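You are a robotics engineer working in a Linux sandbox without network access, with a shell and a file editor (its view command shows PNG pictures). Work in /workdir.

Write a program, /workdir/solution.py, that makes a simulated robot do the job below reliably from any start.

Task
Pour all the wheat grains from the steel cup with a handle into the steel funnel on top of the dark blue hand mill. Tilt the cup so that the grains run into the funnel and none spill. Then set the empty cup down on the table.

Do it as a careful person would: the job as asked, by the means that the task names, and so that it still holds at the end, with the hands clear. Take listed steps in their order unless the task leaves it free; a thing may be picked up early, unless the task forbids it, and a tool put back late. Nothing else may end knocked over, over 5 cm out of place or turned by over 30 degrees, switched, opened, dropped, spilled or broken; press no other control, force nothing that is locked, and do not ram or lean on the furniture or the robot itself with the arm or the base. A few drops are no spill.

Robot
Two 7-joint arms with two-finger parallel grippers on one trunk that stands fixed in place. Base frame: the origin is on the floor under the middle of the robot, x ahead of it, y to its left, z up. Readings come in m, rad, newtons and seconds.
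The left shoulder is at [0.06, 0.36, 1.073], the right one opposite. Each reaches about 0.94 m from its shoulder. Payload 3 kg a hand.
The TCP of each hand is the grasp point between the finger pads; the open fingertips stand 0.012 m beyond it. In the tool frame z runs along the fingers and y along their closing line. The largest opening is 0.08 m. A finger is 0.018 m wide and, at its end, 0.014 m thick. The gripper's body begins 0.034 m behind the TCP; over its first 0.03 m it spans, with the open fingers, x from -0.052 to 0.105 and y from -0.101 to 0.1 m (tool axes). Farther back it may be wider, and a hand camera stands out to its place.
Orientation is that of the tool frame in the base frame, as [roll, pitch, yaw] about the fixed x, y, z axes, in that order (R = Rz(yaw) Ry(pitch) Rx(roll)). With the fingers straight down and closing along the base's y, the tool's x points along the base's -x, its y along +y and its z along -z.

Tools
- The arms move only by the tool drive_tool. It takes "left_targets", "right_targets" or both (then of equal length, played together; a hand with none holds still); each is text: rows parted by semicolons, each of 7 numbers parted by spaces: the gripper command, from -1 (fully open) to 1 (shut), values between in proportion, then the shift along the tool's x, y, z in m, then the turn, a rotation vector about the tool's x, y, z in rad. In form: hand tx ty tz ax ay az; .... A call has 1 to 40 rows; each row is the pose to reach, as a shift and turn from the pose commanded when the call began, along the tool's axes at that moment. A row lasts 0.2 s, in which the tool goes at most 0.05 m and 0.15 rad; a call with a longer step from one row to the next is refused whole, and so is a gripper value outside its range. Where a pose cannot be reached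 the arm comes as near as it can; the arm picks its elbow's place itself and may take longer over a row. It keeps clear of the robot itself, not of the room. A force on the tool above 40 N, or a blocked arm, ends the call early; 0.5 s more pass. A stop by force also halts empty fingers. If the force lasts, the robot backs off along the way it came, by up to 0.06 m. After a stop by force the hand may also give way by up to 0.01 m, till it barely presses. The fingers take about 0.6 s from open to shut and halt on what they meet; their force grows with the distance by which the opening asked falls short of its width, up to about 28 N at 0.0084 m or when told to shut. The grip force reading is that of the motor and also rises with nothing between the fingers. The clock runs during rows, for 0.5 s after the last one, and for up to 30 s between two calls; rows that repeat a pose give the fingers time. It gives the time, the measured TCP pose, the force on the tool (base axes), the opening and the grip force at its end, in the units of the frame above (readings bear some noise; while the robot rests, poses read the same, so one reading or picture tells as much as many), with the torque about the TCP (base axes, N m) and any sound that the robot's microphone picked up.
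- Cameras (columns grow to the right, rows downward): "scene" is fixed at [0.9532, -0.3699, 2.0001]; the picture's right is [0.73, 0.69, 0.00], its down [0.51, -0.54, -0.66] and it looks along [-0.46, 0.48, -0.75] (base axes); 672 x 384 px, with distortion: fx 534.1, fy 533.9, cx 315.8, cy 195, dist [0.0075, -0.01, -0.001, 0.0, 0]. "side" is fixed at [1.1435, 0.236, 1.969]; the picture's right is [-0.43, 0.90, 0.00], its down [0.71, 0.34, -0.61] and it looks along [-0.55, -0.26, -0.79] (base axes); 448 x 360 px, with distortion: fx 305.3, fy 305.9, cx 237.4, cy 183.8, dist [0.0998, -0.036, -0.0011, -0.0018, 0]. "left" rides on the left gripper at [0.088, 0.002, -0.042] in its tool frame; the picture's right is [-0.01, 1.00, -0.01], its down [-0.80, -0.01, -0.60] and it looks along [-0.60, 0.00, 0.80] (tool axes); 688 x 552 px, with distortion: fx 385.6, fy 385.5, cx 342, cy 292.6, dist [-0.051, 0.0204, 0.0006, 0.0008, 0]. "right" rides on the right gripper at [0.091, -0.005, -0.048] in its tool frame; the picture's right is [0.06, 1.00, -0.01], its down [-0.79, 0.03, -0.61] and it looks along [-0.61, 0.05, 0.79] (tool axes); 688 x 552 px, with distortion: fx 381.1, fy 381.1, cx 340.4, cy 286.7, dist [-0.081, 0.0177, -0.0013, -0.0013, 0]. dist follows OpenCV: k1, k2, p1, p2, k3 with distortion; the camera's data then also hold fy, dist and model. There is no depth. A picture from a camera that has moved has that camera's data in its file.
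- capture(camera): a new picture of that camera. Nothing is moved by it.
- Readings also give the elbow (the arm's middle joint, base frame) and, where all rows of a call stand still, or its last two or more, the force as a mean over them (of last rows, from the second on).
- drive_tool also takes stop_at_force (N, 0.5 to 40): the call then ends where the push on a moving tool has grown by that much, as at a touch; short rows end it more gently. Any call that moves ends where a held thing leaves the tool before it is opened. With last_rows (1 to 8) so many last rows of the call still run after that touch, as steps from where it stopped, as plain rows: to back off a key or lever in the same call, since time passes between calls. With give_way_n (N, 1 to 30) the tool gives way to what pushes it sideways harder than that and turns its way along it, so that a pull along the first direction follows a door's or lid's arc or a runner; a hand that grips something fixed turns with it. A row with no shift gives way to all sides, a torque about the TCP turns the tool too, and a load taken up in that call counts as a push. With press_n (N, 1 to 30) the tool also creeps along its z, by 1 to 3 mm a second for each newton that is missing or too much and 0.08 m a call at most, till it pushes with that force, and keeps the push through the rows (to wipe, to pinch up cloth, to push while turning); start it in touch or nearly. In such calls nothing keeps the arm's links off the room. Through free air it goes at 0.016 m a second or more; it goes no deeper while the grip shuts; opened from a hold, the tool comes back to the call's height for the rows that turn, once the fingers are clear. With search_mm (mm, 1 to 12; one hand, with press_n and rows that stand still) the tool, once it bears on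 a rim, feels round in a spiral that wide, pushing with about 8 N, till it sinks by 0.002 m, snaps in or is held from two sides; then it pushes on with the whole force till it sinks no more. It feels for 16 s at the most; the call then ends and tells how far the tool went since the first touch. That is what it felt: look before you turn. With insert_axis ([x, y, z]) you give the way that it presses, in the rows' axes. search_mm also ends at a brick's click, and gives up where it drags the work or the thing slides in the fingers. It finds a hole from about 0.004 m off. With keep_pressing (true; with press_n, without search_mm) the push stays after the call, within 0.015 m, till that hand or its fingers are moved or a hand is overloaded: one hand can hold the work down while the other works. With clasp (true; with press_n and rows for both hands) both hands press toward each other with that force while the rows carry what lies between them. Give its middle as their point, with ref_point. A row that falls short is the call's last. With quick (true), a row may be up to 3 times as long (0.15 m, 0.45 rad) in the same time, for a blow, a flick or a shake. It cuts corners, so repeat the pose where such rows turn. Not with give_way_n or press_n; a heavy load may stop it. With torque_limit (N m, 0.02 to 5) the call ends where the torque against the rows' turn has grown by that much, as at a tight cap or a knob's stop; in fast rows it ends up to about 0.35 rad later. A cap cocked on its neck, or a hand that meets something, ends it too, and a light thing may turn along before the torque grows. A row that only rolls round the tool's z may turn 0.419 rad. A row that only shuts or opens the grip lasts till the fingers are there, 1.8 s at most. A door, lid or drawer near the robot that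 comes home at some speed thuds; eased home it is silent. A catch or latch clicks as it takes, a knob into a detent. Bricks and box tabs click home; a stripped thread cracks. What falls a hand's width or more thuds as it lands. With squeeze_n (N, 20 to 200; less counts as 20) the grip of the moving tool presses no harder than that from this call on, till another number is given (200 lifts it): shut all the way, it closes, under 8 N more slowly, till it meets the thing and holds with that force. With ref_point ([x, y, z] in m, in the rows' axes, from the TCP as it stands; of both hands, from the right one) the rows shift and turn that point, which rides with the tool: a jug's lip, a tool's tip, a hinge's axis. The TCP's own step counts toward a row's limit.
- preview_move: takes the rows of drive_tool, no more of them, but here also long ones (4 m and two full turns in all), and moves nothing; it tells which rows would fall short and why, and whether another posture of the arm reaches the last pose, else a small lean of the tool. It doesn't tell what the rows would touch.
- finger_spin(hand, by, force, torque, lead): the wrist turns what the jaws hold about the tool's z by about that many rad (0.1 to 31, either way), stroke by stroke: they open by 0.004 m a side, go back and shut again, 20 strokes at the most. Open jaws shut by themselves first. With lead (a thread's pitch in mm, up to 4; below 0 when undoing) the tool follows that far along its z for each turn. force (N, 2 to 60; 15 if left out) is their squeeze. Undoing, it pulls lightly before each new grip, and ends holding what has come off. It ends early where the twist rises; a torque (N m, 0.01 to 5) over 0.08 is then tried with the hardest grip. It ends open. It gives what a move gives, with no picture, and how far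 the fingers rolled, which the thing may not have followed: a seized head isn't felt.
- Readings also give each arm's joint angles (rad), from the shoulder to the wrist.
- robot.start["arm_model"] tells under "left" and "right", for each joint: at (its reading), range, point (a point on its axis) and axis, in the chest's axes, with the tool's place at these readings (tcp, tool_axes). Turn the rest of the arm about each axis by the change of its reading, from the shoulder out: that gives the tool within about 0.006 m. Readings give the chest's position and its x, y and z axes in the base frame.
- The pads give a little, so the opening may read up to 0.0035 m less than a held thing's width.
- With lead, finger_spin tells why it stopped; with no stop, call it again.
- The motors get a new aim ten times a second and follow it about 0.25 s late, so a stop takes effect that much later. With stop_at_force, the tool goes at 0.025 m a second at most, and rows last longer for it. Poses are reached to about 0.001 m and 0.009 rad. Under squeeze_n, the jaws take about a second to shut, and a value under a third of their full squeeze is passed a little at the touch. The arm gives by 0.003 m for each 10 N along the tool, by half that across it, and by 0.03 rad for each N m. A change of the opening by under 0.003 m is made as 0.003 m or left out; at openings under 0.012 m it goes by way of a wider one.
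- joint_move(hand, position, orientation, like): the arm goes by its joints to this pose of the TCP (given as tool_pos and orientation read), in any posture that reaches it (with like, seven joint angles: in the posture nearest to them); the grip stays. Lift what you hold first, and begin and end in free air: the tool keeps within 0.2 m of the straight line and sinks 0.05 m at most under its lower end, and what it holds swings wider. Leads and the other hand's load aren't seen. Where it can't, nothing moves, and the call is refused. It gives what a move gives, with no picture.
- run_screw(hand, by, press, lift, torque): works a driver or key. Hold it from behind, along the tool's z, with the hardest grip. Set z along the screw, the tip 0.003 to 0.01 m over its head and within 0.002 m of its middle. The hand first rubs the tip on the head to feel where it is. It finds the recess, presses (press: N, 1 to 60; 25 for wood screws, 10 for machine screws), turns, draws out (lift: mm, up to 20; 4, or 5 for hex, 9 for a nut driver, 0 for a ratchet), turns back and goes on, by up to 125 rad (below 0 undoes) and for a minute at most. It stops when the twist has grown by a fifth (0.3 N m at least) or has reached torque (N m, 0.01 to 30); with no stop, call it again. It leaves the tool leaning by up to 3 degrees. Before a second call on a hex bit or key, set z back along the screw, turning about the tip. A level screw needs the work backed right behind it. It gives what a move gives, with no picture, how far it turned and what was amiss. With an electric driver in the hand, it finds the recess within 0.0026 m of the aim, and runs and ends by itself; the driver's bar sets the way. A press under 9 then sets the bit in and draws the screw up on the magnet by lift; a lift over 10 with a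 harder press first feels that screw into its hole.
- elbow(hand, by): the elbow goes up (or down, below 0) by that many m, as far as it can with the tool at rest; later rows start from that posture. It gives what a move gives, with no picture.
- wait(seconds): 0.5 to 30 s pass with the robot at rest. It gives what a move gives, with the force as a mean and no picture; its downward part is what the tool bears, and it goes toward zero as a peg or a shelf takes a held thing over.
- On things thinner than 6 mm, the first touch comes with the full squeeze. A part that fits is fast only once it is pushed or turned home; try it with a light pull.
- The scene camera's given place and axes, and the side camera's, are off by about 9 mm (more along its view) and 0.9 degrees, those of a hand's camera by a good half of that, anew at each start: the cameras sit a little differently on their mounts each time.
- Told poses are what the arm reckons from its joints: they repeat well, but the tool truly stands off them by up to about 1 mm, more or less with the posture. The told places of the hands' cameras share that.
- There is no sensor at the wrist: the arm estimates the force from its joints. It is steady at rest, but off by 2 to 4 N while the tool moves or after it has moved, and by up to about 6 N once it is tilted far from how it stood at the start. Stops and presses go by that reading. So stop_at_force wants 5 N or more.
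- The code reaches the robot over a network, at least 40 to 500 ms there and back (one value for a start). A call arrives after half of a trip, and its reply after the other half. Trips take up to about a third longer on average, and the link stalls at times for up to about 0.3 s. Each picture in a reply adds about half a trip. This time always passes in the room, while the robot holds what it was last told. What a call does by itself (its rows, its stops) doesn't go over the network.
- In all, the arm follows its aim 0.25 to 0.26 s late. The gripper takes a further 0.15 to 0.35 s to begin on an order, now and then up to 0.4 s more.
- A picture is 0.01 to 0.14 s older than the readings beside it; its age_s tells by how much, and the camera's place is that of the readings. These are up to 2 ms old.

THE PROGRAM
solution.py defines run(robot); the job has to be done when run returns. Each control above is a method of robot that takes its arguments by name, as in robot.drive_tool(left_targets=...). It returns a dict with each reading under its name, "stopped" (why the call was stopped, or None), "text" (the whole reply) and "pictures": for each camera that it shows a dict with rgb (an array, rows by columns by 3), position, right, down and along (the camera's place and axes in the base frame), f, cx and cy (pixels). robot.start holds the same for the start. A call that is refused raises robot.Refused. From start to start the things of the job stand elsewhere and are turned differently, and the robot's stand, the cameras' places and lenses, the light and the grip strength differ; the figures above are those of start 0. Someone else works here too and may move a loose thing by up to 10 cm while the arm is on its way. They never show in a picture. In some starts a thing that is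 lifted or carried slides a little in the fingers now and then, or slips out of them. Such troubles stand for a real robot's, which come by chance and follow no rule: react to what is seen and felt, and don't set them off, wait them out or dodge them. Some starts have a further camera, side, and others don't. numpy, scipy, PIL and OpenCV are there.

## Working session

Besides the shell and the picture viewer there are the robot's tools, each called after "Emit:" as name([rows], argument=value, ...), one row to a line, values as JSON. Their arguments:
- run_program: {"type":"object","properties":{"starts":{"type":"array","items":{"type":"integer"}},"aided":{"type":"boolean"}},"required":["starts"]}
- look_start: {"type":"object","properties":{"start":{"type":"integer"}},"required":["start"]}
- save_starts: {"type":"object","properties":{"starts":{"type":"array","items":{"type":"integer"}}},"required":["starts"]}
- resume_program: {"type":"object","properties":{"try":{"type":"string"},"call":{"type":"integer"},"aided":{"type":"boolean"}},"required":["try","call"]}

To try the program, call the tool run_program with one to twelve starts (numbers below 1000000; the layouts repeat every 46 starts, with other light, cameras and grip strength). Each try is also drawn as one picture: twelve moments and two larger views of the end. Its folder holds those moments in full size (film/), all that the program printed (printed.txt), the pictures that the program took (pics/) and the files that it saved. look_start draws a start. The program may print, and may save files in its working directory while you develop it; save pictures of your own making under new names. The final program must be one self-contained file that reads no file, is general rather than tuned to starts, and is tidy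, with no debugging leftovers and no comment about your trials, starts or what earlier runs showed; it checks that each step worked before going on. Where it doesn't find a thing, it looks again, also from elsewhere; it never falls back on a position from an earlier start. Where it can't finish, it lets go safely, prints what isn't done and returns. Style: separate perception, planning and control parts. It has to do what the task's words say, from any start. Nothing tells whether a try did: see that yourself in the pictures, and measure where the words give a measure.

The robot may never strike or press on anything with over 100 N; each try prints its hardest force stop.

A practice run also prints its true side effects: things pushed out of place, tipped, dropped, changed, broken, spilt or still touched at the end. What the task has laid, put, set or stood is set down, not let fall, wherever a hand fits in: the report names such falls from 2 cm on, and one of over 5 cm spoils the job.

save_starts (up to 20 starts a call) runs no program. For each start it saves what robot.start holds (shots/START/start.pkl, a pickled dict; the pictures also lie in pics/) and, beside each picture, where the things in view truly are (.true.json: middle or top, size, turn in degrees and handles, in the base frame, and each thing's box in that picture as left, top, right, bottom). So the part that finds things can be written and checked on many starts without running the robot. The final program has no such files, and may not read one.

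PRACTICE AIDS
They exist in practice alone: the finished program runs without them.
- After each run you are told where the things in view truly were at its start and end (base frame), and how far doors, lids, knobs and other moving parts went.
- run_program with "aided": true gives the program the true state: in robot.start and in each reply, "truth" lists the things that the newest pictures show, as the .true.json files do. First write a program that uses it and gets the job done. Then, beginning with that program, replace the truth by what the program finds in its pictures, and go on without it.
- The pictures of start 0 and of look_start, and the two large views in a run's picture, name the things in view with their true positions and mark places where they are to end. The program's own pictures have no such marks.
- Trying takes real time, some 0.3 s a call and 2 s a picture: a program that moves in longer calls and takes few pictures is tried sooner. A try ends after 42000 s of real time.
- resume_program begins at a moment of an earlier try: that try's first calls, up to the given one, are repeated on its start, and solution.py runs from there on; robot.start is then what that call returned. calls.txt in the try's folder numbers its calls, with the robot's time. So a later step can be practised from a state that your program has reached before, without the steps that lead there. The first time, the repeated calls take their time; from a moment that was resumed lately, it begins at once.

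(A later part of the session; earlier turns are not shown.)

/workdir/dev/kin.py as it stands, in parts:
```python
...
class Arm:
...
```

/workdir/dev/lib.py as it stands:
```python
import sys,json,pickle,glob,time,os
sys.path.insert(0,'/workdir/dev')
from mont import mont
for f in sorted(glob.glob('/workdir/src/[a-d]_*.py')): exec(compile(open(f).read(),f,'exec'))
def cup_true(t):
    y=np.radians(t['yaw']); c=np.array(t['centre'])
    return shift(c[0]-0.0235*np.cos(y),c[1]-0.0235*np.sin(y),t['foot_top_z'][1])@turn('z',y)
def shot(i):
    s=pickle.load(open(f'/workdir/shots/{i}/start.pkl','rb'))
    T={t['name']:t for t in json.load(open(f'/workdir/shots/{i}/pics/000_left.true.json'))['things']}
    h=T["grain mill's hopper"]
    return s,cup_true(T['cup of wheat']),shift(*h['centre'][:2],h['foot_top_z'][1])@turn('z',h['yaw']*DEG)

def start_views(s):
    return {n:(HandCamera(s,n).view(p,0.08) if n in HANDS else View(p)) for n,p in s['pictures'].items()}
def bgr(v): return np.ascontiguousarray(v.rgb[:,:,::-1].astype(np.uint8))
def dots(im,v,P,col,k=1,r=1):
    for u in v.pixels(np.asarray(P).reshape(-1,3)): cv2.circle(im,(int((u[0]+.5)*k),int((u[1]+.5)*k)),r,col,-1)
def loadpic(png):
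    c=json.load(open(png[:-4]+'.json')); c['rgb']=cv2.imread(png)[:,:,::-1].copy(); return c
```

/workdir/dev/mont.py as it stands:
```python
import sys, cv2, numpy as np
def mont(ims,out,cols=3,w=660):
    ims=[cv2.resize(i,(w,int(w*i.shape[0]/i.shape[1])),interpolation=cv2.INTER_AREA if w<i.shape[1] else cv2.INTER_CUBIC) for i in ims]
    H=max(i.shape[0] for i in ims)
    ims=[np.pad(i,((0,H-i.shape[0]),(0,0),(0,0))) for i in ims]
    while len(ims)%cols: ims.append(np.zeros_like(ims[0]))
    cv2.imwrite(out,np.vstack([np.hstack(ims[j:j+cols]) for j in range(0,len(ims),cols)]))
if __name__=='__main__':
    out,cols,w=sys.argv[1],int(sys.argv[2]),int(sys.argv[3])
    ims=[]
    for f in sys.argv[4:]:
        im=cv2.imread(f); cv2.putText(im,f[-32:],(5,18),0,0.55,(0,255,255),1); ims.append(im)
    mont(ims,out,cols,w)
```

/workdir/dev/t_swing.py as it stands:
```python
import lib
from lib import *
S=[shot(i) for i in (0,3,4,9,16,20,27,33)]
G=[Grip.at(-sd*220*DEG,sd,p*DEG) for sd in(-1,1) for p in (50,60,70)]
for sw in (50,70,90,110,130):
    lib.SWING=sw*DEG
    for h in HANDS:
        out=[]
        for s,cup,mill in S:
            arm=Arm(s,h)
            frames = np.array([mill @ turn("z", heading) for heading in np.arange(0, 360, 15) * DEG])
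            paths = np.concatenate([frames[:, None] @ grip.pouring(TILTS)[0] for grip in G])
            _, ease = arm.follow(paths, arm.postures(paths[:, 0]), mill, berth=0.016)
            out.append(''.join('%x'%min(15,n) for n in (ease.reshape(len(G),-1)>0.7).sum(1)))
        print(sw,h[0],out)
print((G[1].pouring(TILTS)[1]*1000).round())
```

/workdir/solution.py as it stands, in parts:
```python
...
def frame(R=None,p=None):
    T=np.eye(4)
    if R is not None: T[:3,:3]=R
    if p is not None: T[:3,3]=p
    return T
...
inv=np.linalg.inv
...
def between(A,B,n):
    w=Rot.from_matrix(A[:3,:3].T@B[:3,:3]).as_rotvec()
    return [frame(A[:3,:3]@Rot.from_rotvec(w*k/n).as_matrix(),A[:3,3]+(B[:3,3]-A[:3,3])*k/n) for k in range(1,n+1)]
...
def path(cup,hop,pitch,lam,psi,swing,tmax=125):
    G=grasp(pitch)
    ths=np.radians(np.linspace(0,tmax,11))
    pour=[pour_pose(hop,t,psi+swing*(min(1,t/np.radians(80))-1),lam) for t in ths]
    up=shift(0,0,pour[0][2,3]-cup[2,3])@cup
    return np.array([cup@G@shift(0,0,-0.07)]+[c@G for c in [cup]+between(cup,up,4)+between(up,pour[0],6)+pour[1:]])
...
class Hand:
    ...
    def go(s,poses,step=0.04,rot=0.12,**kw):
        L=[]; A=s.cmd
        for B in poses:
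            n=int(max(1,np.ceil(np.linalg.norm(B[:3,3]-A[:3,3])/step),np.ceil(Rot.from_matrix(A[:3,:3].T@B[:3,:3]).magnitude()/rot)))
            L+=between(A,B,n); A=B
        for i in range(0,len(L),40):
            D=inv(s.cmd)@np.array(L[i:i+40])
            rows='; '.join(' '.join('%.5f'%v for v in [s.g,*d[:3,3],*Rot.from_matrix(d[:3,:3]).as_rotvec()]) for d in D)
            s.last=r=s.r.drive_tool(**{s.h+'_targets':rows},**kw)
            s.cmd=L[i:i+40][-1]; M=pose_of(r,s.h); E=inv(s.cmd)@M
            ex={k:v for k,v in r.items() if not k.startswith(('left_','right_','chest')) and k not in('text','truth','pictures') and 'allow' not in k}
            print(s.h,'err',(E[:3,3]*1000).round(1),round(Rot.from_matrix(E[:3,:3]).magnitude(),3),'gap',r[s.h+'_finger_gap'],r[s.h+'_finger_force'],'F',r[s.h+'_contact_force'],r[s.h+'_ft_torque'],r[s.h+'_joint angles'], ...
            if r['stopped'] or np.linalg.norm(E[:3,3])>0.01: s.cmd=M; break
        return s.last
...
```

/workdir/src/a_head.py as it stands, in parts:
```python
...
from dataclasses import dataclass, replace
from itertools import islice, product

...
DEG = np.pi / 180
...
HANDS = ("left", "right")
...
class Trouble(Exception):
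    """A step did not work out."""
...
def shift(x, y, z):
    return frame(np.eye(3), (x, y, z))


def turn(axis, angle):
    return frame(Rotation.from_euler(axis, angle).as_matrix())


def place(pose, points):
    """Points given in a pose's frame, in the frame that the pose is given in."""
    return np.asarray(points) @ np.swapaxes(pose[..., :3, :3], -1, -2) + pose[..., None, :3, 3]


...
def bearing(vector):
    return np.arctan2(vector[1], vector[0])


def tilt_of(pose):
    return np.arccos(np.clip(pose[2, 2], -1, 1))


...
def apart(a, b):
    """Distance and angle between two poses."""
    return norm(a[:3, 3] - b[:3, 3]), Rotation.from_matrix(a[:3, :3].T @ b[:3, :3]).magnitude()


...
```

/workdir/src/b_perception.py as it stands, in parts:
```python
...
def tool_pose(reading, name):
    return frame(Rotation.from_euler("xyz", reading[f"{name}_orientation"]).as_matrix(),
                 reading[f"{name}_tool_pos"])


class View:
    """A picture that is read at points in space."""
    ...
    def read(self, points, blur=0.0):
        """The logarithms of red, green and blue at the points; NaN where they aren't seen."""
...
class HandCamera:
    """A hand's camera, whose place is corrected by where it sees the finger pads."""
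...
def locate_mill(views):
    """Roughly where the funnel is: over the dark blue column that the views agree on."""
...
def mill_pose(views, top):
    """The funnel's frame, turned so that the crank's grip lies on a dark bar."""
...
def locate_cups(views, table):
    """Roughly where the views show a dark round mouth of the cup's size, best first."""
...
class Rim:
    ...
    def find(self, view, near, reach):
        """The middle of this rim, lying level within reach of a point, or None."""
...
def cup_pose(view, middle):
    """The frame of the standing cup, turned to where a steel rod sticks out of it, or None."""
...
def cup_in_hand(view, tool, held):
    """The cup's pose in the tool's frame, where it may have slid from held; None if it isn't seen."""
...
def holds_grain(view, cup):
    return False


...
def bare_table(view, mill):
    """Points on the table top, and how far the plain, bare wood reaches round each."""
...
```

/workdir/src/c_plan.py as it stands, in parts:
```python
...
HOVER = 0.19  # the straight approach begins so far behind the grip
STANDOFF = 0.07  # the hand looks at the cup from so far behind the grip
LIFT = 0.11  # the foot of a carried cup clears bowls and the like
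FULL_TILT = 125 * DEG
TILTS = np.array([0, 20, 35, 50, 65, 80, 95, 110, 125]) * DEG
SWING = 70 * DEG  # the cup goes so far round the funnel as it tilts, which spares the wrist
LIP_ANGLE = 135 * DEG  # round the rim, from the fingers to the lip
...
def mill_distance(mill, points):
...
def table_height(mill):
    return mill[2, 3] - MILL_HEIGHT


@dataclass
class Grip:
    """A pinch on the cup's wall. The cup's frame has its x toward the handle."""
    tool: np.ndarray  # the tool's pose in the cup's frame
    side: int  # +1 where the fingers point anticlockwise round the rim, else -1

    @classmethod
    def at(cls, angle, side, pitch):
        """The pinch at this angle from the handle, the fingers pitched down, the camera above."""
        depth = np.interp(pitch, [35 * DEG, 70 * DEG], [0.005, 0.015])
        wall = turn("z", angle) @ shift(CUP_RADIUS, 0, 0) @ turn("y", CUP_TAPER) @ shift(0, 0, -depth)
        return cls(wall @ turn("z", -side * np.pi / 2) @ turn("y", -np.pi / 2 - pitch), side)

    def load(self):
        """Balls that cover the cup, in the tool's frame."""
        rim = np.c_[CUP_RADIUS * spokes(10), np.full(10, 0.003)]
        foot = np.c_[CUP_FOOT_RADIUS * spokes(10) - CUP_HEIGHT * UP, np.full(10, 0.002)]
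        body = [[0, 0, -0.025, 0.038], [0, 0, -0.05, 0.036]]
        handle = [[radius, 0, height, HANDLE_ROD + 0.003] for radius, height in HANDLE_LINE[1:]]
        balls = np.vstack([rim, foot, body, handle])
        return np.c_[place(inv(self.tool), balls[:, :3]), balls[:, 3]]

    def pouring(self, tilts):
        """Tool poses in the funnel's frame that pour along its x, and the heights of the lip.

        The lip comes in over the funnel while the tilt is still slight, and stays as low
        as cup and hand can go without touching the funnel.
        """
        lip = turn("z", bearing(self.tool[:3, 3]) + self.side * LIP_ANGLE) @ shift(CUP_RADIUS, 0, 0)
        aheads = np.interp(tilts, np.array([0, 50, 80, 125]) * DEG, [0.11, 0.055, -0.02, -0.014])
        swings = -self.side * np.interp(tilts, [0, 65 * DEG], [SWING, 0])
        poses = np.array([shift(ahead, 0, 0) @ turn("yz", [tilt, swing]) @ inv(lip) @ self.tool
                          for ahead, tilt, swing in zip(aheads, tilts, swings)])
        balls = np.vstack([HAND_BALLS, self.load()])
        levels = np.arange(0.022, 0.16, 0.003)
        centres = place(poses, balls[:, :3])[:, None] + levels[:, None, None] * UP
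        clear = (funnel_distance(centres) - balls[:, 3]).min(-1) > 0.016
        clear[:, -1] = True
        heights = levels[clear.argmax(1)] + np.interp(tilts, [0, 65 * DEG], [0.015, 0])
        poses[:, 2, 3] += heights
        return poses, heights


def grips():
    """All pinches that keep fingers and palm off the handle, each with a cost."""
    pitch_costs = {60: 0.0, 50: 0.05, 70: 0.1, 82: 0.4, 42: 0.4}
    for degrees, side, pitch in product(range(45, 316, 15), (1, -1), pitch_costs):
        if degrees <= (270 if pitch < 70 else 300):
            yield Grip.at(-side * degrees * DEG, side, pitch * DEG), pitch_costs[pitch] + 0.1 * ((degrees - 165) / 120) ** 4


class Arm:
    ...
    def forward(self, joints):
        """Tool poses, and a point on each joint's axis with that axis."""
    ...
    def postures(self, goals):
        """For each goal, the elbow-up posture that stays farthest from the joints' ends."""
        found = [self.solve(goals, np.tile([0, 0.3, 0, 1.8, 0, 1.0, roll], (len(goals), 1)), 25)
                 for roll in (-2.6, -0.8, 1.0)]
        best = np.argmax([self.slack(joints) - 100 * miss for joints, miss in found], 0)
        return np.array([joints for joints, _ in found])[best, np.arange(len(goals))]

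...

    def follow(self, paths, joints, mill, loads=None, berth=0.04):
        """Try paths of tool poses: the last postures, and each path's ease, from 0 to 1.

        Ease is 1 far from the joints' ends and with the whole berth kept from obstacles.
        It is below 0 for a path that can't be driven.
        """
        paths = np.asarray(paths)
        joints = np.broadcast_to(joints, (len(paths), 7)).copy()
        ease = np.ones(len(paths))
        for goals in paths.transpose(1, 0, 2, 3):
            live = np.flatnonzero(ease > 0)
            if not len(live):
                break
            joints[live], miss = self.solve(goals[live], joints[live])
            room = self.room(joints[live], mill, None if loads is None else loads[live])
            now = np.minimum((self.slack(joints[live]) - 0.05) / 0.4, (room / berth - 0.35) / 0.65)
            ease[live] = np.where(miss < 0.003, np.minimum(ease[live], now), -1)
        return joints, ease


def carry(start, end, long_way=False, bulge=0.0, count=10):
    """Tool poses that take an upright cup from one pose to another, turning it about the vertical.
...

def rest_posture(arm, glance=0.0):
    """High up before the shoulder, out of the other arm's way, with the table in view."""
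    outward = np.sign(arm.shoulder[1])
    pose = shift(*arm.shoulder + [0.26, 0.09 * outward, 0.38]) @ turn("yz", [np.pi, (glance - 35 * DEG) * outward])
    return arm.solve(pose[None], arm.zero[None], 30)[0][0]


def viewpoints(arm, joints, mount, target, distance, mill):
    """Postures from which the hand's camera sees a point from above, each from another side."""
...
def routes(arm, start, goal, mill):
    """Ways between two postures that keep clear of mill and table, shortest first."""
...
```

```bash
cd /workdir && cat > dev/t_swing2.py <<'E'
import lib
from lib import *
lib.SWING=90*DEG
for i in (33,):
  s,cup,mill=shot(i); arm=Arm(s,'right')
  for sd,p in((-1,50),(-1,60)):
    grip=Grip.at(-sd*220*DEG,sd,p*DEG); print(i,sd,p,'heading -240..0')
    Hs=np.arange(-240,0,10)*DEG
    PP=np.array([shift(*mill[:3,3])@turn('z',h)@grip.pouring(TILTS)[0] for h in Hs]); qq=arm.postures(PP[:,0])
    for k,t in enumerate(TILTS):
        G=PP[:,k]
        q,e=arm.follow(G[:,None],arm.postures(G),mill,berth=0.016)
        qq,ee=arm.follow(G[:,None],qq,mill,berth=0.016)
        f=lambda e:''.join('.' if v<0 else str(min(9,int(v*10))) for v in e)
        g=lambda q:''.join(str(v+1) for v in np.minimum(q-arm.low,arm.high-q).argmin(1))
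        print('%3d'%round(t/DEG),f(e),g(q),'  ',f(ee),g(qq),qq[11].round(2))
E
python3 dev/t_swing2.py
```

```text
33 -1 50 heading -240..0
  0 .......99999991..046.... 332444444447777777774444    .......99999991..046.... 332444444447777777774444 [ 0.31 -0.06  0.19  1.71 -0.4   0.9  -2.6 ]
 20 .........3999999952..... 442444444444444777744444    .........3999999........ 333444444444444777744444 [ 0.33  0.3   0.24  1.11 -0.35  1.35 -2.15]
 35 ...........467751....... 222444444444444444444444    ...........46775........ 333424444444444474444444 [ 0.36  0.53  0.2   0.73 -0.27  1.5  -1.8 ]
 50 .........367764......... 224444444444444444444444    .........367764......... 333474444444444474444444 [ 0.32  0.49  0.17  0.86 -0.19  1.31 -1.41]
 65 .......28999999970...... 444444444444444444444444    .......389999999........ 333454444444444477744442 [ 0.34  0.41  0.1   1.09 -0.24  0.98 -0.96]
 80 .....69999999999995..... 444444444444444444444444    .....79999999999........ 333454444444444477744444 [ 0.3   0.36  0.12  1.34 -0.19  0.56 -0.87]
 95 ...5999999999999996..... 444444444666664444444444    ...5.99999999999........ 332254444666664477774443 [ 0.22  0.27  0.17  1.6  -0.06  0.15 -0.89]
110 ..59999999999999997..... 444444446666664444444444    ...1.99999779999........ 322254466666664477774443 [-0.08  0.28  0.51  1.76 -0.02 -0.22 -0.91]
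125 ..99999999679999998..... 444447777555557444444444    ...1099998..0999........ 222227777766677477774443 [-0.28  0.35  0.74  1.82 -0.07 -0.53 -0.86]
33 -1 60 heading -240..0
  0 .......29999993...22.... 333444444447777777744444    .......29999993...22.... 333444444447777777744444 [ 0.25  0.02  0.26  1.54 -0.31  1.14 -2.68]
 20 ..........2799985....... 244244444444444444444444    ..........279998........ 333444444444444477444444 [ 0.31  0.44  0.27  0.85 -0.25  1.57 -2.21]
 35 ........................ 244444444444444444444444    ........................ 333444444444444444444444 [ 0.34  0.69  0.22  0.5  -0.13  1.67 -1.86]
 50 ......06899862.......... 444444444444444444444444    ......06899862.......... 333444444444444444444444 [ 0.23  0.47  0.24  0.9  -0.02  1.26 -1.5 ]
 65 .....599999999981....... 444444444444444444444444    .....69999999998........ 333444444444444477744424 [ 0.25  0.36  0.17  1.21 -0.06  0.82 -1.09]
 80 ...599999999999996...... 444444444444444444444444    ...5999999999999........ 333424444444444477744442 [ 0.2   0.35  0.23  1.42  0.07  0.4  -1.13]
 95 ..8999999999999999...... 444444446666644444444444    ...4899999999999........ 322224466666644477744432 [-0.05  0.31  0.55  1.61  0.4   0.03 -1.43]
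110 .39999999999999999...... 444444777656644444444444    ...2699990349999........ 222224776666664477744434 [-0.57  0.59  1.32  1.7   0.5  -0.34 -1.81]
125 .899999981.49999993..... 444477777755557444444444    ...139995...9999........ 233227777666777477744434 [-0.65  0.93  1.57  1.79  0.13 -0.58 -1.76]
```

```bash
cd /workdir && python3 - <<'E'
p='/workdir/src/c_plan.py'
s=open(p).read()
s=s.replace("np.array([0, 50, 80, 125]) * DEG, [0.11, 0.055, -0.02, -0.014]","np.array([0, 35, 50, 65, 80, 125]) * DEG, [0.17, 0.13, 0.07, 0.015, -0.02, -0.014]")
s=s.replace('''heights = levels[clear.argmax(1)] + np.interp(tilts, [0, 65 * DEG], [0.015, 0])''','''heights = np.maximum(levels[clear.argmax(1)], 0.02 + CUP_HEIGHT * np.cos(tilts))''')
open(p,'w').write(s)
E
python3 dev/t_swing.py
```

```text
50 l ['000000', '000000', '000000', '000000', '000000', '000000', '000000', '000000']
50 r ['432010', '533110', '666433', '544210', '756323', '321100', '532010', '110000']
70 l ['000000', '000000', '000000', '000000', '000000', '000000', '000000', '000000']
70 r ['332100', '542111', '665433', '433322', '645333', '331000', '442110', '210000']
90 l ['000000', '000000', '000000', '000000', '000000', '000000', '000000', '000000']
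90 r ['432000', '433100', '654443', '533211', '654332', '221000', '432100', '120000']
110 l ['000000', '000000', '000000', '000010', '000000', '000000', '000000', '000000']
110 r ['321000', '532000', '554322', '423111', '444232', '121000', '332000', '010000']
130 l ['000000', '000000', '000000', '000010', '000000', '000000', '000000', '000000']
130 r ['221000', '421000', '543222', '333000', '543211', '121000', '221000', '021000']
[105. 100.  90.  75.  56.  35.  22.  31.  49.]
```

```bash
cd /workdir && python3 - <<'E'
p='/workdir/src/c_plan.py'
s=open(p).read()
s=s.replace("SWING = 70 * DEG  # the cup goes so far round the funnel as it tilts, which spares the wrist","SWING = 90 * DEG  # the cup turns so far about the vertical as it tilts, which spares the wrist")
s=s.replace("FULL_TILT = 125 * DEG\n","")
a=s.index('@dataclass\nclass Pick'); b=s.index('def rest_posture')
s=s[:a]+'''@dataclass
class Pick:
    """One way to take the cup, and what is then done with it."""
    arm: Arm
    grip: Grip
    cost: float
    ease: float
    ready: np.ndarray  # posture where the approach begins
    lifted: np.ndarray  # posture after the lift
    way: np.ndarray = None  # tool poses that carry the cup on from there
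    funnel: np.ndarray = None  # the funnel's frame turned along the pour, if the cup is poured
    spot: np.ndarray = None  # where the cup is stood, if it is only moved

    def worth(self):
        return self.ease - self.cost


def best_of(options):
    return max((pick for pick in options if pick and pick.ease > 0), key=Pick.worth, default=None)


def pick_path(cup, grip):
    """Approach, grip and lift."""
    hold = cup @ grip.tool
    return ([hold @ shift(0, 0, -back) for back in (HOVER, STANDOFF, 0)]
            + between(hold, shift(0, 0, LIFT) @ hold, 2))


def picks(arm, cup, mill):
    """The ways in which this arm can take and lift the cup, best first."""
    options = list(grips())
    paths = np.array([pick_path(cup, grip) for grip, _ in options])
    ready = arm.postures(paths[:, 0])
    lifted, ease = arm.follow(paths, ready, mill)
    found = [Pick(arm, *options[i], ease[i], ready[i], lifted[i]) for i in np.flatnonzero(ease > 0)]
    return sorted(found, key=Pick.worth, reverse=True)


def carried_on(options, sequels, mill, berth):
    """One arm's picks, each with the best way to where its sequel of tool poses begins."""
    if not options:
        return []
    arm, styles = options[0].arm, {(False, 0.0): 0.0, (True, 0.0): 0.1, (False, 0.1): 0.1, (False, -0.1): 0.1}
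    lifted = np.array([pick.lifted for pick in options])
    ways = np.array([carry(start, sequel[0], *style)
                     for start, sequel in zip(arm.forward(lifted)[0], sequels) for style in styles])
    loads = np.repeat([pick.grip.load() for pick in options], len(styles), 0)
    joints, ease = arm.follow(ways, np.repeat(lifted, len(styles), 0), mill, loads, berth=0.025)
    best = (ease.reshape(-1, len(styles)) - list(styles.values())).argmax(1) + len(styles) * np.arange(len(options))
    ease = np.minimum(ease[best], arm.follow(sequels, joints[best], mill, berth=berth)[1])
    effort = 0.03 * norm(joints[best] - lifted, axis=1)
    return [replace(pick, way=ways[best[i]], ease=min(pick.ease, ease[i]), cost=pick.cost + effort[i])
            for i, pick in enumerate(options)]


def pours(options, mill):
    """One arm's picks, each carried on to the few pours that come easiest to its grip."""
    if not options:
        return []
    arm = options[0].arm
    frames = np.array([mill @ turn("z", heading) for heading in np.arange(0, 360, 12) * DEG])
    paths = np.array([frames[:, None] @ pick.grip.pouring(TILTS)[0] for pick in options])
    flat = np.concatenate(paths)
    ease = arm.follow(flat, arm.postures(flat[:, 0]), mill, berth=POUR_BERTH)[1].reshape(len(options), -1)
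    amid = ease + 0.1 * ndimage.gaussian_filter1d(ease.clip(0), 1.5, mode="wrap")
    chosen = [(i, j, rank) for i in range(len(options))
              for rank, j in enumerate(np.argsort(-amid[i])[:4]) if ease[i, j] > 0]
    return carried_on([replace(options[i], funnel=frames[j], cost=options[i].cost + 0.02 * rank)
                       for i, j, rank in chosen], [paths[i, j] for i, j, _ in chosen], mill, POUR_BERTH)


def moves(options, spots, mill):
    """For each spot that can be reached, the best of one arm's picks that stands the cup there."""
    pairs = [replace(pick, spot=spot) for spot in spots for pick in options]
    pairs = carried_on(pairs, [pick_path(pick.spot, pick.grip)[::-1] for pick in pairs], mill, BERTH)
    return list(filter(None, (best_of(pick for pick in pairs if pick.spot is spot) for spot in spots)))


def plan_pour(arm, cup, mill):
    """The best pick that leads straight on to a pour from a low lip, or None."""
    options = []
    for pick in picks(arm, cup, mill):
        drop = pick.grip.pouring(TILTS[-4:-1])[1].max()
        if drop < 0.055:
            options.append(replace(pick, cost=pick.cost + 20 * max(0, drop - 0.035)))
    return best_of(pours(sorted(options, key=Pick.worth, reverse=True)[:30], mill))


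def free_spots(arms, cup, mill, table):
    """Lists of poses for the cup, one for each bare spot that the arms are likely to reach."""
    points, margins = table
    reach = np.max([norm(points[:, :2] - arm.shoulder[:2], axis=1) for arm in arms], 0)
    crowding = (0.18 - mill_distance(mill, points + CUP_HEIGHT * UP)).clip(0)
    merit = margins.clip(0, 0.085) - 0.5 * (reach - 0.7).clip(0) - 0.6 * crowding
    beyond_mill = place(inv(mill), points)[:, 1] * (inv(mill) @ cup)[1, 3] < 0
    usable = (margins > CUP_RADIUS + 0.015) & ~beyond_mill
    while usable.any():
        spot = points[usable][merit[usable].argmax()]
        usable &= norm(points - spot, axis=1) > 0.06
        poses = [shift(*spot + CUP_HEIGHT * UP) @ turn("z", yaw) for yaw in np.arange(12) * 150 * DEG]
        tips = [place(pose, [HANDLE_LINE[:, 0].max(), 0, -CUP_HEIGHT]) for pose in poses]
        yield [pose for pose, tip in zip(poses, tips) if margins[norm(points - tip, axis=1).argmin()] > 0.015]


def plan_relay(arms, pourer, cup, mill, table):
    """The best pick that stands the cup where the pourer easily pours it from, or None."""
    options = max((picks(arm, cup, mill)[:24] for arm in arms), key=lambda found: sum(pick.ease for pick in found))
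    found = []
    for spots in islice(free_spots(arms, cup, mill, table), 5):
        for move in sorted(moves(options, spots, mill), key=lambda move: -round(move.worth(), 1)):
            pour = plan_pour(pourer, move.spot, mill)
            if pour:
                found.append(replace(move, cost=move.cost / 2 + 1 - pour.worth()))
                if pour.worth() > 0.85 and move.ease > 0.8 * options[0].ease:
                    return found[-1]
    return best_of(found)


def plan(arms, pourer, cup, mill, table, relay_cost):
    """Pour from where the cup stands, unless moving it first makes things that much easier."""
    pour = plan_pour(pourer, cup, mill)
    if pour and pour.worth() > 0.9 - relay_cost:
        return pour
    relay = plan_relay(arms, pourer, cup, mill, table)
    return best_of([pour, relay and replace(relay, cost=relay.cost + relay_cost)])


'''+s[b:]
s=s.replace("berth=0.04):","berth=BERTH):").replace(".min(-1) > 0.016",".min(-1) > POUR_BERTH")
s=s.replace("TILTS = np","BERTH = 0.04  # the hand keeps so far from the mill\nPOUR_BERTH = 0.016  # and so far while it pours\nTILTS = np",1)
open(p,'w').write(s)
E
cat > src/d_control.py <<'E'
# --------------------------------------------------------------------------------------
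# Control
# --------------------------------------------------------------------------------------

ROW_TIME = 0.2
MOST_ROWS = 40
WIDEST_GAP = 0.08
APPROACH_GAP = 0.036
ROUNDS = 8


class Hand:
    """Moves one arm and its jaws, and keeps their latest readings."""

    def __init__(self, robot, name):
        self.robot, self.name = robot, name
        self.arm = Arm(robot.start, name)
        self.camera = HandCamera(robot.start, name)
        self.note(robot.start)
        self.aim, self.opening = self.pose, self.gap

    def note(self, reading):
        self.pose = tool_pose(reading, self.name)
        self.joints = np.array(reading[f"{self.name}_joint angles"])
        self.gap = reading[f"{self.name}_finger_gap"]
        self.stopped = reading["stopped"]

    def look(self):
        return self.camera.view(self.robot.capture(camera=self.name)["pictures"][self.name], self.gap)

    def pinches(self):
        return self.opening == 0 and 0.001 < self.gap < 0.009

    def drive(self, poses, speed=0.12, spin=0.5, **guard):
        """Drive straight from pose to pose, and tell whether the last one was reached."""
        steps = [self.aim]
        for pose in poses:
            distance, angle = apart(steps[-1], pose)
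            steps += between(steps[-1], pose, int(max(distance / speed, angle / spin) / ROW_TIME) + 1)
        for first in range(1, len(steps), MOST_ROWS):
            batch = np.array(steps[first:first + MOST_ROWS])
            local = inv(self.aim) @ batch
            rows = np.c_[np.full(len(batch), np.clip(1 - 2 * self.opening / WIDEST_GAP, -1, 1)),
                         local[:, :3, 3], Rotation.from_matrix(local[:, :3, :3]).as_rotvec()]
            text = "; ".join(" ".join(f"{value:.5f}" for value in row) for row in rows)
            self.note(self.robot.drive_tool(**{f"{self.name}_targets": text}, **guard))
            distance, angle = apart(self.pose, batch[-1])
            if self.stopped or distance > 0.008 or angle > 0.06:
                self.aim = self.pose
                return False
            self.aim = batch[-1]
        return True

    def move(self, poses, **pace):
        if not self.drive(poses, **pace):
            raise Trouble(f"the {self.name} hand did not get through ({self.stopped or 'out of reach'})")

    def set_jaws(self, opening):
        self.opening = opening
        self.drive([self.aim] * 3)

    def travel(self, posture, mill):
        """Go through free air to a posture."""
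        if np.abs(posture - self.joints).max() < 0.05:
            return
        for refusals in range(4):
            route = next(islice(routes(self.arm, self.joints, posture, mill), 10 * refusals, None), None)
            if route is not None and all(self.swing(step) for step in route):
                return
        raise Trouble(f"the {self.name} arm found no free way")

    def swing(self, posture):
        pose = self.arm.forward(posture[None])[0][0]
        axes = Rotation.from_matrix(pose[:3, :3])
        try:
            self.note(self.robot.joint_move(hand=self.name, position=pose[:3, 3].tolist(),
                                            orientation=axes.as_euler("xyz").tolist(), like=posture.tolist()))
        except self.robot.Refused:
            return False
        self.aim = self.pose if self.stopped else frame(axes.as_matrix(), pose[:3, 3])
        return not self.stopped


class Hold:
    """The cup in a hand, from the grip to the release."""

    def __init__(self, hand, pick, mill):
        self.hand, self.pick, self.mill = hand, pick, mill
        self.grip = pick.grip

    def cup(self):
        return self.hand.pose @ inv(self.grip.tool)

    def options(self):
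        return [replace(self.pick, grip=self.grip, lifted=self.hand.joints, ease=1.0)]

    def take(self, cup):
        """Pinch the cup and lift it. Gives where it stood."""
        hand = self.hand
        hand.set_jaws(APPROACH_GAP)
        hand.travel(self.pick.ready, self.mill)
        hover, standoff, *_ = pick_path(cup, self.grip)
        try:
            for pose in (hover, standoff):
                hand.move([pose], speed=0.08)
                middle = CUP_RIM.find(hand.look(), cup[:3, 3], 0.03)
                if middle is None or norm(middle - cup[:3, 3]) > 0.015:
                    raise Trouble("the cup is no longer where it was seen")
            cup = frame(cup[:3, :3], middle)
            _, standoff, pinch, _, raised = pick_path(cup, self.grip)
            hand.move([standoff, pinch], stop_at_force=7)
            hand.set_jaws(0)
            self.check()
        except Trouble:
            self.let_go()
            raise
        return cup

    def check(self):
        """Make sure that the cup is held, and see how it now sits in the fingers."""
        if not self.hand.pinches():
            raise Trouble("the cup's wall is not between the fingers")
        held = cup_in_hand(self.hand.look(), self.hand.pose, inv(self.grip.tool))
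        if held is not None:
            self.grip = replace(self.grip, tool=inv(held))

    def lift(self):
        rise = table_height(self.mill) + CUP_HEIGHT + LIFT - self.cup()[2, 3]
        if rise > 0.02:
            self.hand.move([shift(0, 0, rise) @ self.hand.aim], speed=0.06)
        self.check()

    def pour(self):
        """Bring the cup over the funnel, tilt it stage by stage, and right it again."""
        pour = best_of(pours(self.options(), self.mill))
        if pour is None:
            raise Trouble("the cup can't be poured as it sits in the fingers")
        self.hand.move(pour.way)
        try:
            for stage, spin in zip(np.split(TILTS, [3, 5, 7]), (0.4, 0.3, 0.12, 0.12)):
                self.check()
                self.hand.move(pour.funnel @ self.grip.pouring(stage)[0], speed=0.05, spin=spin)
            self.hand.note(self.hand.robot.wait(seconds=2))
            self.check()
        finally:
            back = TILTS[TILTS < max(tilt_of(self.cup()) - 5 * DEG, DEG)][::-1]
            self.hand.move(pour.funnel @ self.grip.pouring(back)[0], speed=0.06, spin=0.4)

    def stand_on(self, spots):
        """Lower the cup upright onto one of the spots, and tell whether it came to bear on the table."""
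        move = best_of(moves(self.options(), spots, self.mill))
        if move is None or not self.hand.drive(move.way):
            return False
        for height, speed in ((0.03, 0.025), (-0.012, 0.012)):
            self.check()
            if not self.hand.drive([shift(0, 0, height) @ move.spot @ self.grip.tool], speed=speed, stop_at_force=6):
                return abs(self.cup()[2, 3] - move.spot[2, 3]) < 0.01
        return False

    def set_down(self, choices):
        """Stand the cup on the first of the lists of spots that will do, and let go."""
        for spots in choices:
            self.lift()
            if self.stand_on(spots):
                self.let_go()
                return
        raise Trouble("no place was found to stand the cup")

    def let_go(self):
        """Open, and back away along the fingers."""
        self.hand.set_jaws(APPROACH_GAP)
        start = self.hand.aim
        self.hand.drive([start @ shift(0, 0, -0.04)], speed=0.04)
        self.hand.drive([start @ shift(0, 0, -HOVER)])


class Job:
    def __init__(self, robot):
        self.robot = robot
        self.hands = [Hand(robot, name) for name in HANDS]
        self.mill = self.pourer = self.table = None
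        self.pours = self.relays = 0

    def do(self):
        self.find_mill()
        for _ in range(ROUNDS):
            cup, view = self.find_cup()
            if self.pours and not holds_grain(view, cup):
                return
            try:
                self.handle(cup)
            except Trouble as trouble:
                print(f"Looking again, because {trouble}.")
        raise Trouble("the cup was not seen empty")

    def rest(self, but=None, glance=0.0):
        for hand in self.hands:
            if hand is not but:
                hand.travel(rest_posture(hand.arm, glance), self.mill)

    def overviews(self):
        """Pictures from the resting hands, turned another way each time, and from the fixed cameras."""
        for glance in np.array([0, 25, -25]) * DEG:
            self.rest(glance=glance)
            fixed = [View(self.robot.capture(camera=name)["pictures"][name])
                     for name in self.robot.start["pictures"] if glance and name not in HANDS]
            yield [hand.look() for hand in self.hands] + fixed

    def close_looks(self, hand, target, distance):
        """Pictures of a point from above, each from another side."""
        self.rest(but=hand)
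        for posture in islice(viewpoints(hand.arm, hand.joints, hand.camera.mount, target, distance, self.mill), 3):
            hand.travel(posture, self.mill)
            yield hand.look()

    def find_mill(self):
        pictures = self.robot.start["pictures"]
        first = ([hand.camera.view(pictures[hand.name], hand.gap) for hand in self.hands]
                 + [View(picture) for name, picture in pictures.items() if name not in HANDS])
        for views in chain([first], self.overviews()):
            guess = locate_mill(views)
            if guess is None:
                continue
            self.mill = mill_pose(views[:2], guess)
            self.pourer = min(self.hands, key=lambda hand: norm(hand.arm.shoulder - guess))
            for view in self.close_looks(self.pourer, guess, 0.28):
                top = FUNNEL_RIM.find(view, guess, 0.08)
                if top is not None:
                    self.mill = mill_pose(views[:2], top)
                    return
        raise Trouble("the mill's funnel was not found")

    def find_cup(self):
        """The standing cup's pose, and a close picture of it."""
        for views in self.overviews():
            self.table = bare_table(views[1 - self.hands.index(self.pourer)], self.mill)
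            for guess in locate_cups(views, table_height(self.mill)):
                hand = min(self.hands, key=lambda hand: norm(hand.arm.shoulder - guess))
                for view in self.close_looks(hand, guess, 0.25):
                    middle = CUP_RIM.find(view, guess, 0.12)
                    cup = None if middle is None else cup_pose(view, middle)
                    if cup is not None:
                        return cup, view
        raise Trouble("the cup was not found standing on the table")

    def handle(self, cup):
        """Take the cup once: to pour it, or to stand it where it can be poured from."""
        arms = [hand.arm for hand in self.hands]
        pick = plan(arms, self.pourer.arm, cup, self.mill, self.table, 0.2 + 0.4 * self.relays)
        if pick is None:
            raise Trouble("neither hand can get at the cup")
        hand = self.hands[arms.index(pick.arm)]
        self.rest(but=hand)
        hold = Hold(hand, pick, self.mill)
        cup = hold.take(cup)
        try:
            hold.lift()
            if pick.spot is None:
                hold.pour()
                self.pours += 1
            else:
                self.relays += 1
        finally:
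            wanted = [[cup if pick.spot is None else pick.spot]]
            try:
                hold.set_down(chain(wanted, islice(free_spots([hand.arm], cup, self.mill, self.table), 4), [[cup]]))
            finally:
                if hand.opening == 0 and not hand.pinches():
                    hold.let_go()


def run(robot):
    job = Job(robot)
    try:
        job.do()
        print("The wheat is in the funnel and the empty cup stands on the table.")
    except (Trouble, robot.Refused) as trouble:
        print(f"Not done: {trouble}. The cup has {'' if job.pours else 'not '}been poured.")
    try:
        job.rest()
    except Trouble as trouble:
        print(f"The hands are not back at rest: {trouble}.")
E
cat > dev/hooks.py <<'E'


# ---- dev hooks
import pickle as _pk, time as _time, functools as _ft, os as _os
_LOG=open('log.txt','w'); _S={'truth':None,'n':0,'t':0}
np.set_printoptions(precision=3,suppress=True,linewidth=200)
def _log(*a): print('%6.1f'%_S['t'],*a,file=_LOG,flush=True)
def _pack(a):
    if isinstance(a,View):
        d=dict(a.__dict__); d['rgb']=cv2.imencode('.png',a.rgb.astype(np.uint8))[1]; d['hidden']=cv2.imencode('.png',a.hidden)[1]; return ('view',d)
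    if isinstance(a,Rim): return 'CUP' if a.radius<0.05 else 'FUNNEL'
    if isinstance(a,list): return [_pack(x) for x in a]
    return a
def _tr(k):
    t=[t for t in _S['truth'] or [] if k in t['name']]; return t[0] if t else None
def _rec(name,f):
    def g(*a):
        r=f(*a); _S['n']+=1; _os.makedirs('rec',exist_ok=True)
        _pk.dump((name,[_pack(x) for x in a],None if name=='bare_table' else r,_S['truth']),open('rec/%03d_%s.pkl'%(_S['n'],name),'wb'))
        c=_tr('wheat'); h=_tr('hopper'); note=''
        if r is None: note='NONE'
        elif name=='find':
            note=str(r)
            if a[0].radius>0.05 and h: note+=' funnel err %s'%((r-[*h['centre'][:2],h['foot_top_z'][1]])*1000).round(1)
            elif a[0].radius<0.05 and c:
                y=c['yaw']*DEG; note+=' cup err %s'%((r-[c['centre'][0]-0.0235*np.cos(y),c['centre'][1]-0.0235*np.sin(y),c['foot_top_z'][1]])*1000).round(1)
        elif name=='cup_pose': note='yaw %.0f true %s'%(bearing(r[:3,0])/DEG,c and c['yaw'])
        elif name=='cup_in_hand': note='tilt %.1f true %s rot %s pos %s'%(tilt_of(a[1]@r)/DEG,c and c['tilt'],(Rotation.from_matrix(r[:3,:3]@a[2][:3,:3].T).as_rotvec()/DEG).round(1),(inv(r)[:3,3]*1000).round(1))
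        elif name=='holds_grain': note=str(r)
        _log('SEE',_S['n'],name,note); return r
    return g
Rim.find=_rec('find',Rim.find)
for _n in ('cup_pose','cup_in_hand','holds_grain','locate_cups','bare_table'): globals()[_n]=_rec(_n,globals()[_n])
_plan=plan
def plan(*a):
    p=_plan(*a)
    _log('PLAN',p and '%s ease %.2f cost %.2f side %d pitch %d ang %d spot %s'%(p.arm.name,p.ease,p.cost,p.grip.side,round(np.arcsin(-p.grip.tool[2,2])/DEG),round(-p.grip.side*bearing(p.grip.tool[:3,3])/DEG)%360,None if p.spot is None else p.spot[:3,3]))
    return p
class _Spy:
    def __init__(s,r): s._r=r; s.start=r.start; s.Refused=r.Refused
    def __getattr__(s,n):
        f=getattr(s._r,n)
        def g(**k):
            try: r=f(**k)
            except s.Refused as e: _log('REFUSED',n,e); raise
            if n=='capture': _S['truth']=r.get('truth'); return r
            _S['t']=r.get('time_s',_S['t'])
            h=k.get('hand') or ('left' if 'left_targets' in k else 'right')
            ex={a:b for a,b in r.items() if not a.startswith(('left_','right_','chest')) and a not in('text','truth','pictures','time_s') and 'allow' not in a and b}
            _log(n[:5],h[0],np.array(r[h+'_tool_pos']),'q',np.round(r[h+'_joint angles'],2),'dq %.2f'%np.abs(np.subtract(k['like'],r[h+'_joint angles'])).max() if 'like' in k else '','gap',r[h+'_finger_gap'],'F',np.round(r[h+'_contact_force']),ex or '')
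            return r
        return g
_run=run
def run(robot): _run(_Spy(robot))
E
cat > dev/build.sh <<'E'
#!/bin/bash
cd /workdir; cat src/[a-d]_*.py > solution.py; [ "$1" = final ] || cat dev/hooks.py >> solution.py; python3 -m py_compile solution.py && wc -l solution.py
E
chmod +x dev/build.sh; dev/build.sh
```

```text
1066 solution.py
```

Emit:
run_program(starts=[2,1], aided=true)

```text
start 2: the program crashed; ended at 0 s after 0 calls; force stops 0; side effects: none; picture: runs/008_start2/film.png
truly, at the start (base frame, m): cup of wheat middle [0.619, 0.157, 0.897], turned -86.0 degrees; grain mill's hopper middle [0.67, -0.148, 1.172], turned 1.0 degrees
truly, at the end (base frame, m): cup of wheat middle [0.619, 0.157, 0.897], turned -86.0 degrees; grain mill's hopper middle [0.67, -0.148, 1.172], turned 1.0 degrees
Traceback (most recent call last):
  File "solution.py", line 1066, in run
    def run(robot): _run(_Spy(robot))
                    ~~~~^^^^^^^^^^^^^
  File "solution.py", line 1005, in run
    job.do()
    ~~~~~~^^
  File "solution.py", line 915, in do
    self.find_mill()
    ~~~~~~~~~~~~~~^^
  File "solution.py", line 950, in find_mill
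    for views in chain([first], self.overviews()):
                 ^^^^^
NameError: name 'chain' is not defined

start 1: the program crashed; ended at 0 s after 0 calls; force stops 0; side effects: none; picture: runs/008_start1/film.png
truly, at the start (base frame, m): cup of wheat middle [0.784, 0.361, 0.899], turned -145.0 degrees; grain mill's hopper middle [0.706, -0.183, 1.175], turned -6.0 degrees
truly, at the end (base frame, m): cup of wheat middle [0.784, 0.361, 0.899], turned -145.0 degrees; grain mill's hopper middle [0.706, -0.183, 1.175], turned -6.0 degrees
Traceback (most recent call last):
  File "solution.py", line 1066, in run
    def run(robot): _run(_Spy(robot))
                    ~~~~^^^^^^^^^^^^^
  File "solution.py", line 1005, in run
    job.do()
    ~~~~~~^^
  File "solution.py", line 915, in do
    self.find_mill()
    ~~~~~~~~~~~~~~^^
  File "solution.py", line 950, in find_mill
    for views in chain([first], self.overviews()):
                 ^^^^^
NameError: name 'chain' is not defined
```

```bash
cd /workdir && sed -i 's/^from itertools import islice, product/from itertools import chain, islice, product/' src/a_head.py && dev/build.sh && python3 -m pyflakes solution.py 2>&1 | head -5; python3 - <<'E'
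import sys; sys.path.insert(0,'dev')
from lib import *
s,cup,mill=shot(2); arms=[Arm(s,h) for h in HANDS]
for a in arms:
    q=rest_posture(a); print(q.round(2),a.forward(q[None])[0][0,:3,3],len(next(routes(a,a.zero,q,mill))))
    for tgt in (cup,mill):
        for v in islice(viewpoints(a,q,HandCamera(s,a.name).mount,tgt[:3,3],0.26,mill),2): print('  ',v.round(2),len(next(routes(a,q,v,mill))))
p=plan(arms,arms[1],cup,mill,bare_table(start_views(s)['left'],mill),0.2); print(p.worth())
s,cup,mill=shot(1); cam=HandCamera(s,'left'); v=cam.view(loadpic('runs/007_start1/pics/004_left.png'),0.048)
m=CUP_RIM.find(v,cup[:3,3],0.05); print(m-cup[:3,3],bearing(cup_pose(v,m)[:3,0])/DEG)
E
```

```text
1066 solution.py
python3.13: No module named pyflakes
[ 0.38 -0.61 -0.32  1.55 -0.22  2.17 -0.62] [0.32018 0.44977 1.453  ] 2
   [ 0.23  0.09  0.35  1.92 -0.71  1.27 -1.25] 1
   [ 0.34  0.22  0.02  1.63 -0.21  1.55 -0.65] 1
   [ 0.61  0.28  0.39  1.25 -0.96  1.14 -1.98] 2
   [ 0.41  0.47  0.49  0.87 -0.28  1.2  -3.05] 4
[ 0.44 -0.62 -0.34  1.54 -0.24  2.18 -0.59] [ 0.31982 -0.45023  1.453  ] 2
   [ 0.78  0.61  0.28  1.23 -0.84  1.27 -1.55] 2
   [ 0.87  0.6   0.31  1.39 -1.19  1.33 -1.26] 2
   [ 0.39  0.18  0.26  1.19 -0.67  1.6  -1.88] 2
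   [ 0.45  0.04  0.31  1.53 -0.97  1.48 -1.64] 2
0.9627110429551033
[ 0.00199873  0.0022727  -0.00487919] -144.0
```

Emit:
run_program(starts=[2,1], aided=true)

```text
start 2: the program ran to its end; ended at 108 s after 55 calls; force stops 0; side effects: none; picture: runs/009_start2/film.png
truly, at the start (base frame, m): cup of wheat middle [0.619, 0.157, 0.897], turned -86.0 degrees; grain mill's hopper middle [0.67, -0.148, 1.172], turned 1.0 degrees
truly, at the end (base frame, m): cup of wheat middle [0.617, 0.155, 0.897], turned -89.0 degrees; grain mill's hopper middle [0.67, -0.148, 1.172], turned 1.0 degrees
truly, parts that move: grain mill crank turns from 0 (shut) to 360 (open) degrees: 0 at the start, 0 to 0 on the way, 0 at the end; burr screw turns from 0 (shut) to 90 (open) degrees: 0 at the start, 0 to 0 on the way, 0 at the end; kitchen scale tare button slides from 0 (shut) to 2 (open) mm: -0 at the start, -0 to -0 on the way, -0 at the end; grain mill crank grip turns from 0 (shut) to 360 (open) degrees: 0 at the start, 0 to 0 on the way, 0 at the end
The wheat is in the funnel and the empty cup stands on the table.

start 1: the program ran to its end; ended at 209 s after 118 calls; force stops 0; side effects: none; picture: runs/009_start1/film.png
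truly, at the start (base frame, m): cup of wheat middle [0.784, 0.361, 0.899], turned -145.0 degrees; grain mill's hopper middle [0.706, -0.183, 1.175], turned -6.0 degrees
truly, at the end (base frame, m): cup of wheat middle [0.434, 0.012, 0.899], turned 130.0 degrees; grain mill's hopper middle [0.706, -0.183, 1.175], turned -6.0 degrees
truly, parts that move: grain mill crank turns from 0 (shut) to 360 (open) degrees: 0 at the start, 0 to 0 on the way, 0 at the end; burr screw turns from 0 (shut) to 90 (open) degrees: 0 at the start, 0 to 0 on the way, 0 at the end; grain mill crank grip turns from 0 (shut) to 360 (open) degrees: 0 at the start, 0 to 0 on the way, 0 at the end; kitchen scale tare button slides from 0 (shut) to 2 (open) mm: -0 at the start, -0 to -0 on the way, -0 at the end; table left south drawer slides from 0 (shut) to 288 (open) mm: 0 at the start, 0 to 0 on the way, 0 at the end
Looking again, because the cup's wall is not between the fingers.
The wheat is in the funnel and the empty cup stands on the table.
```

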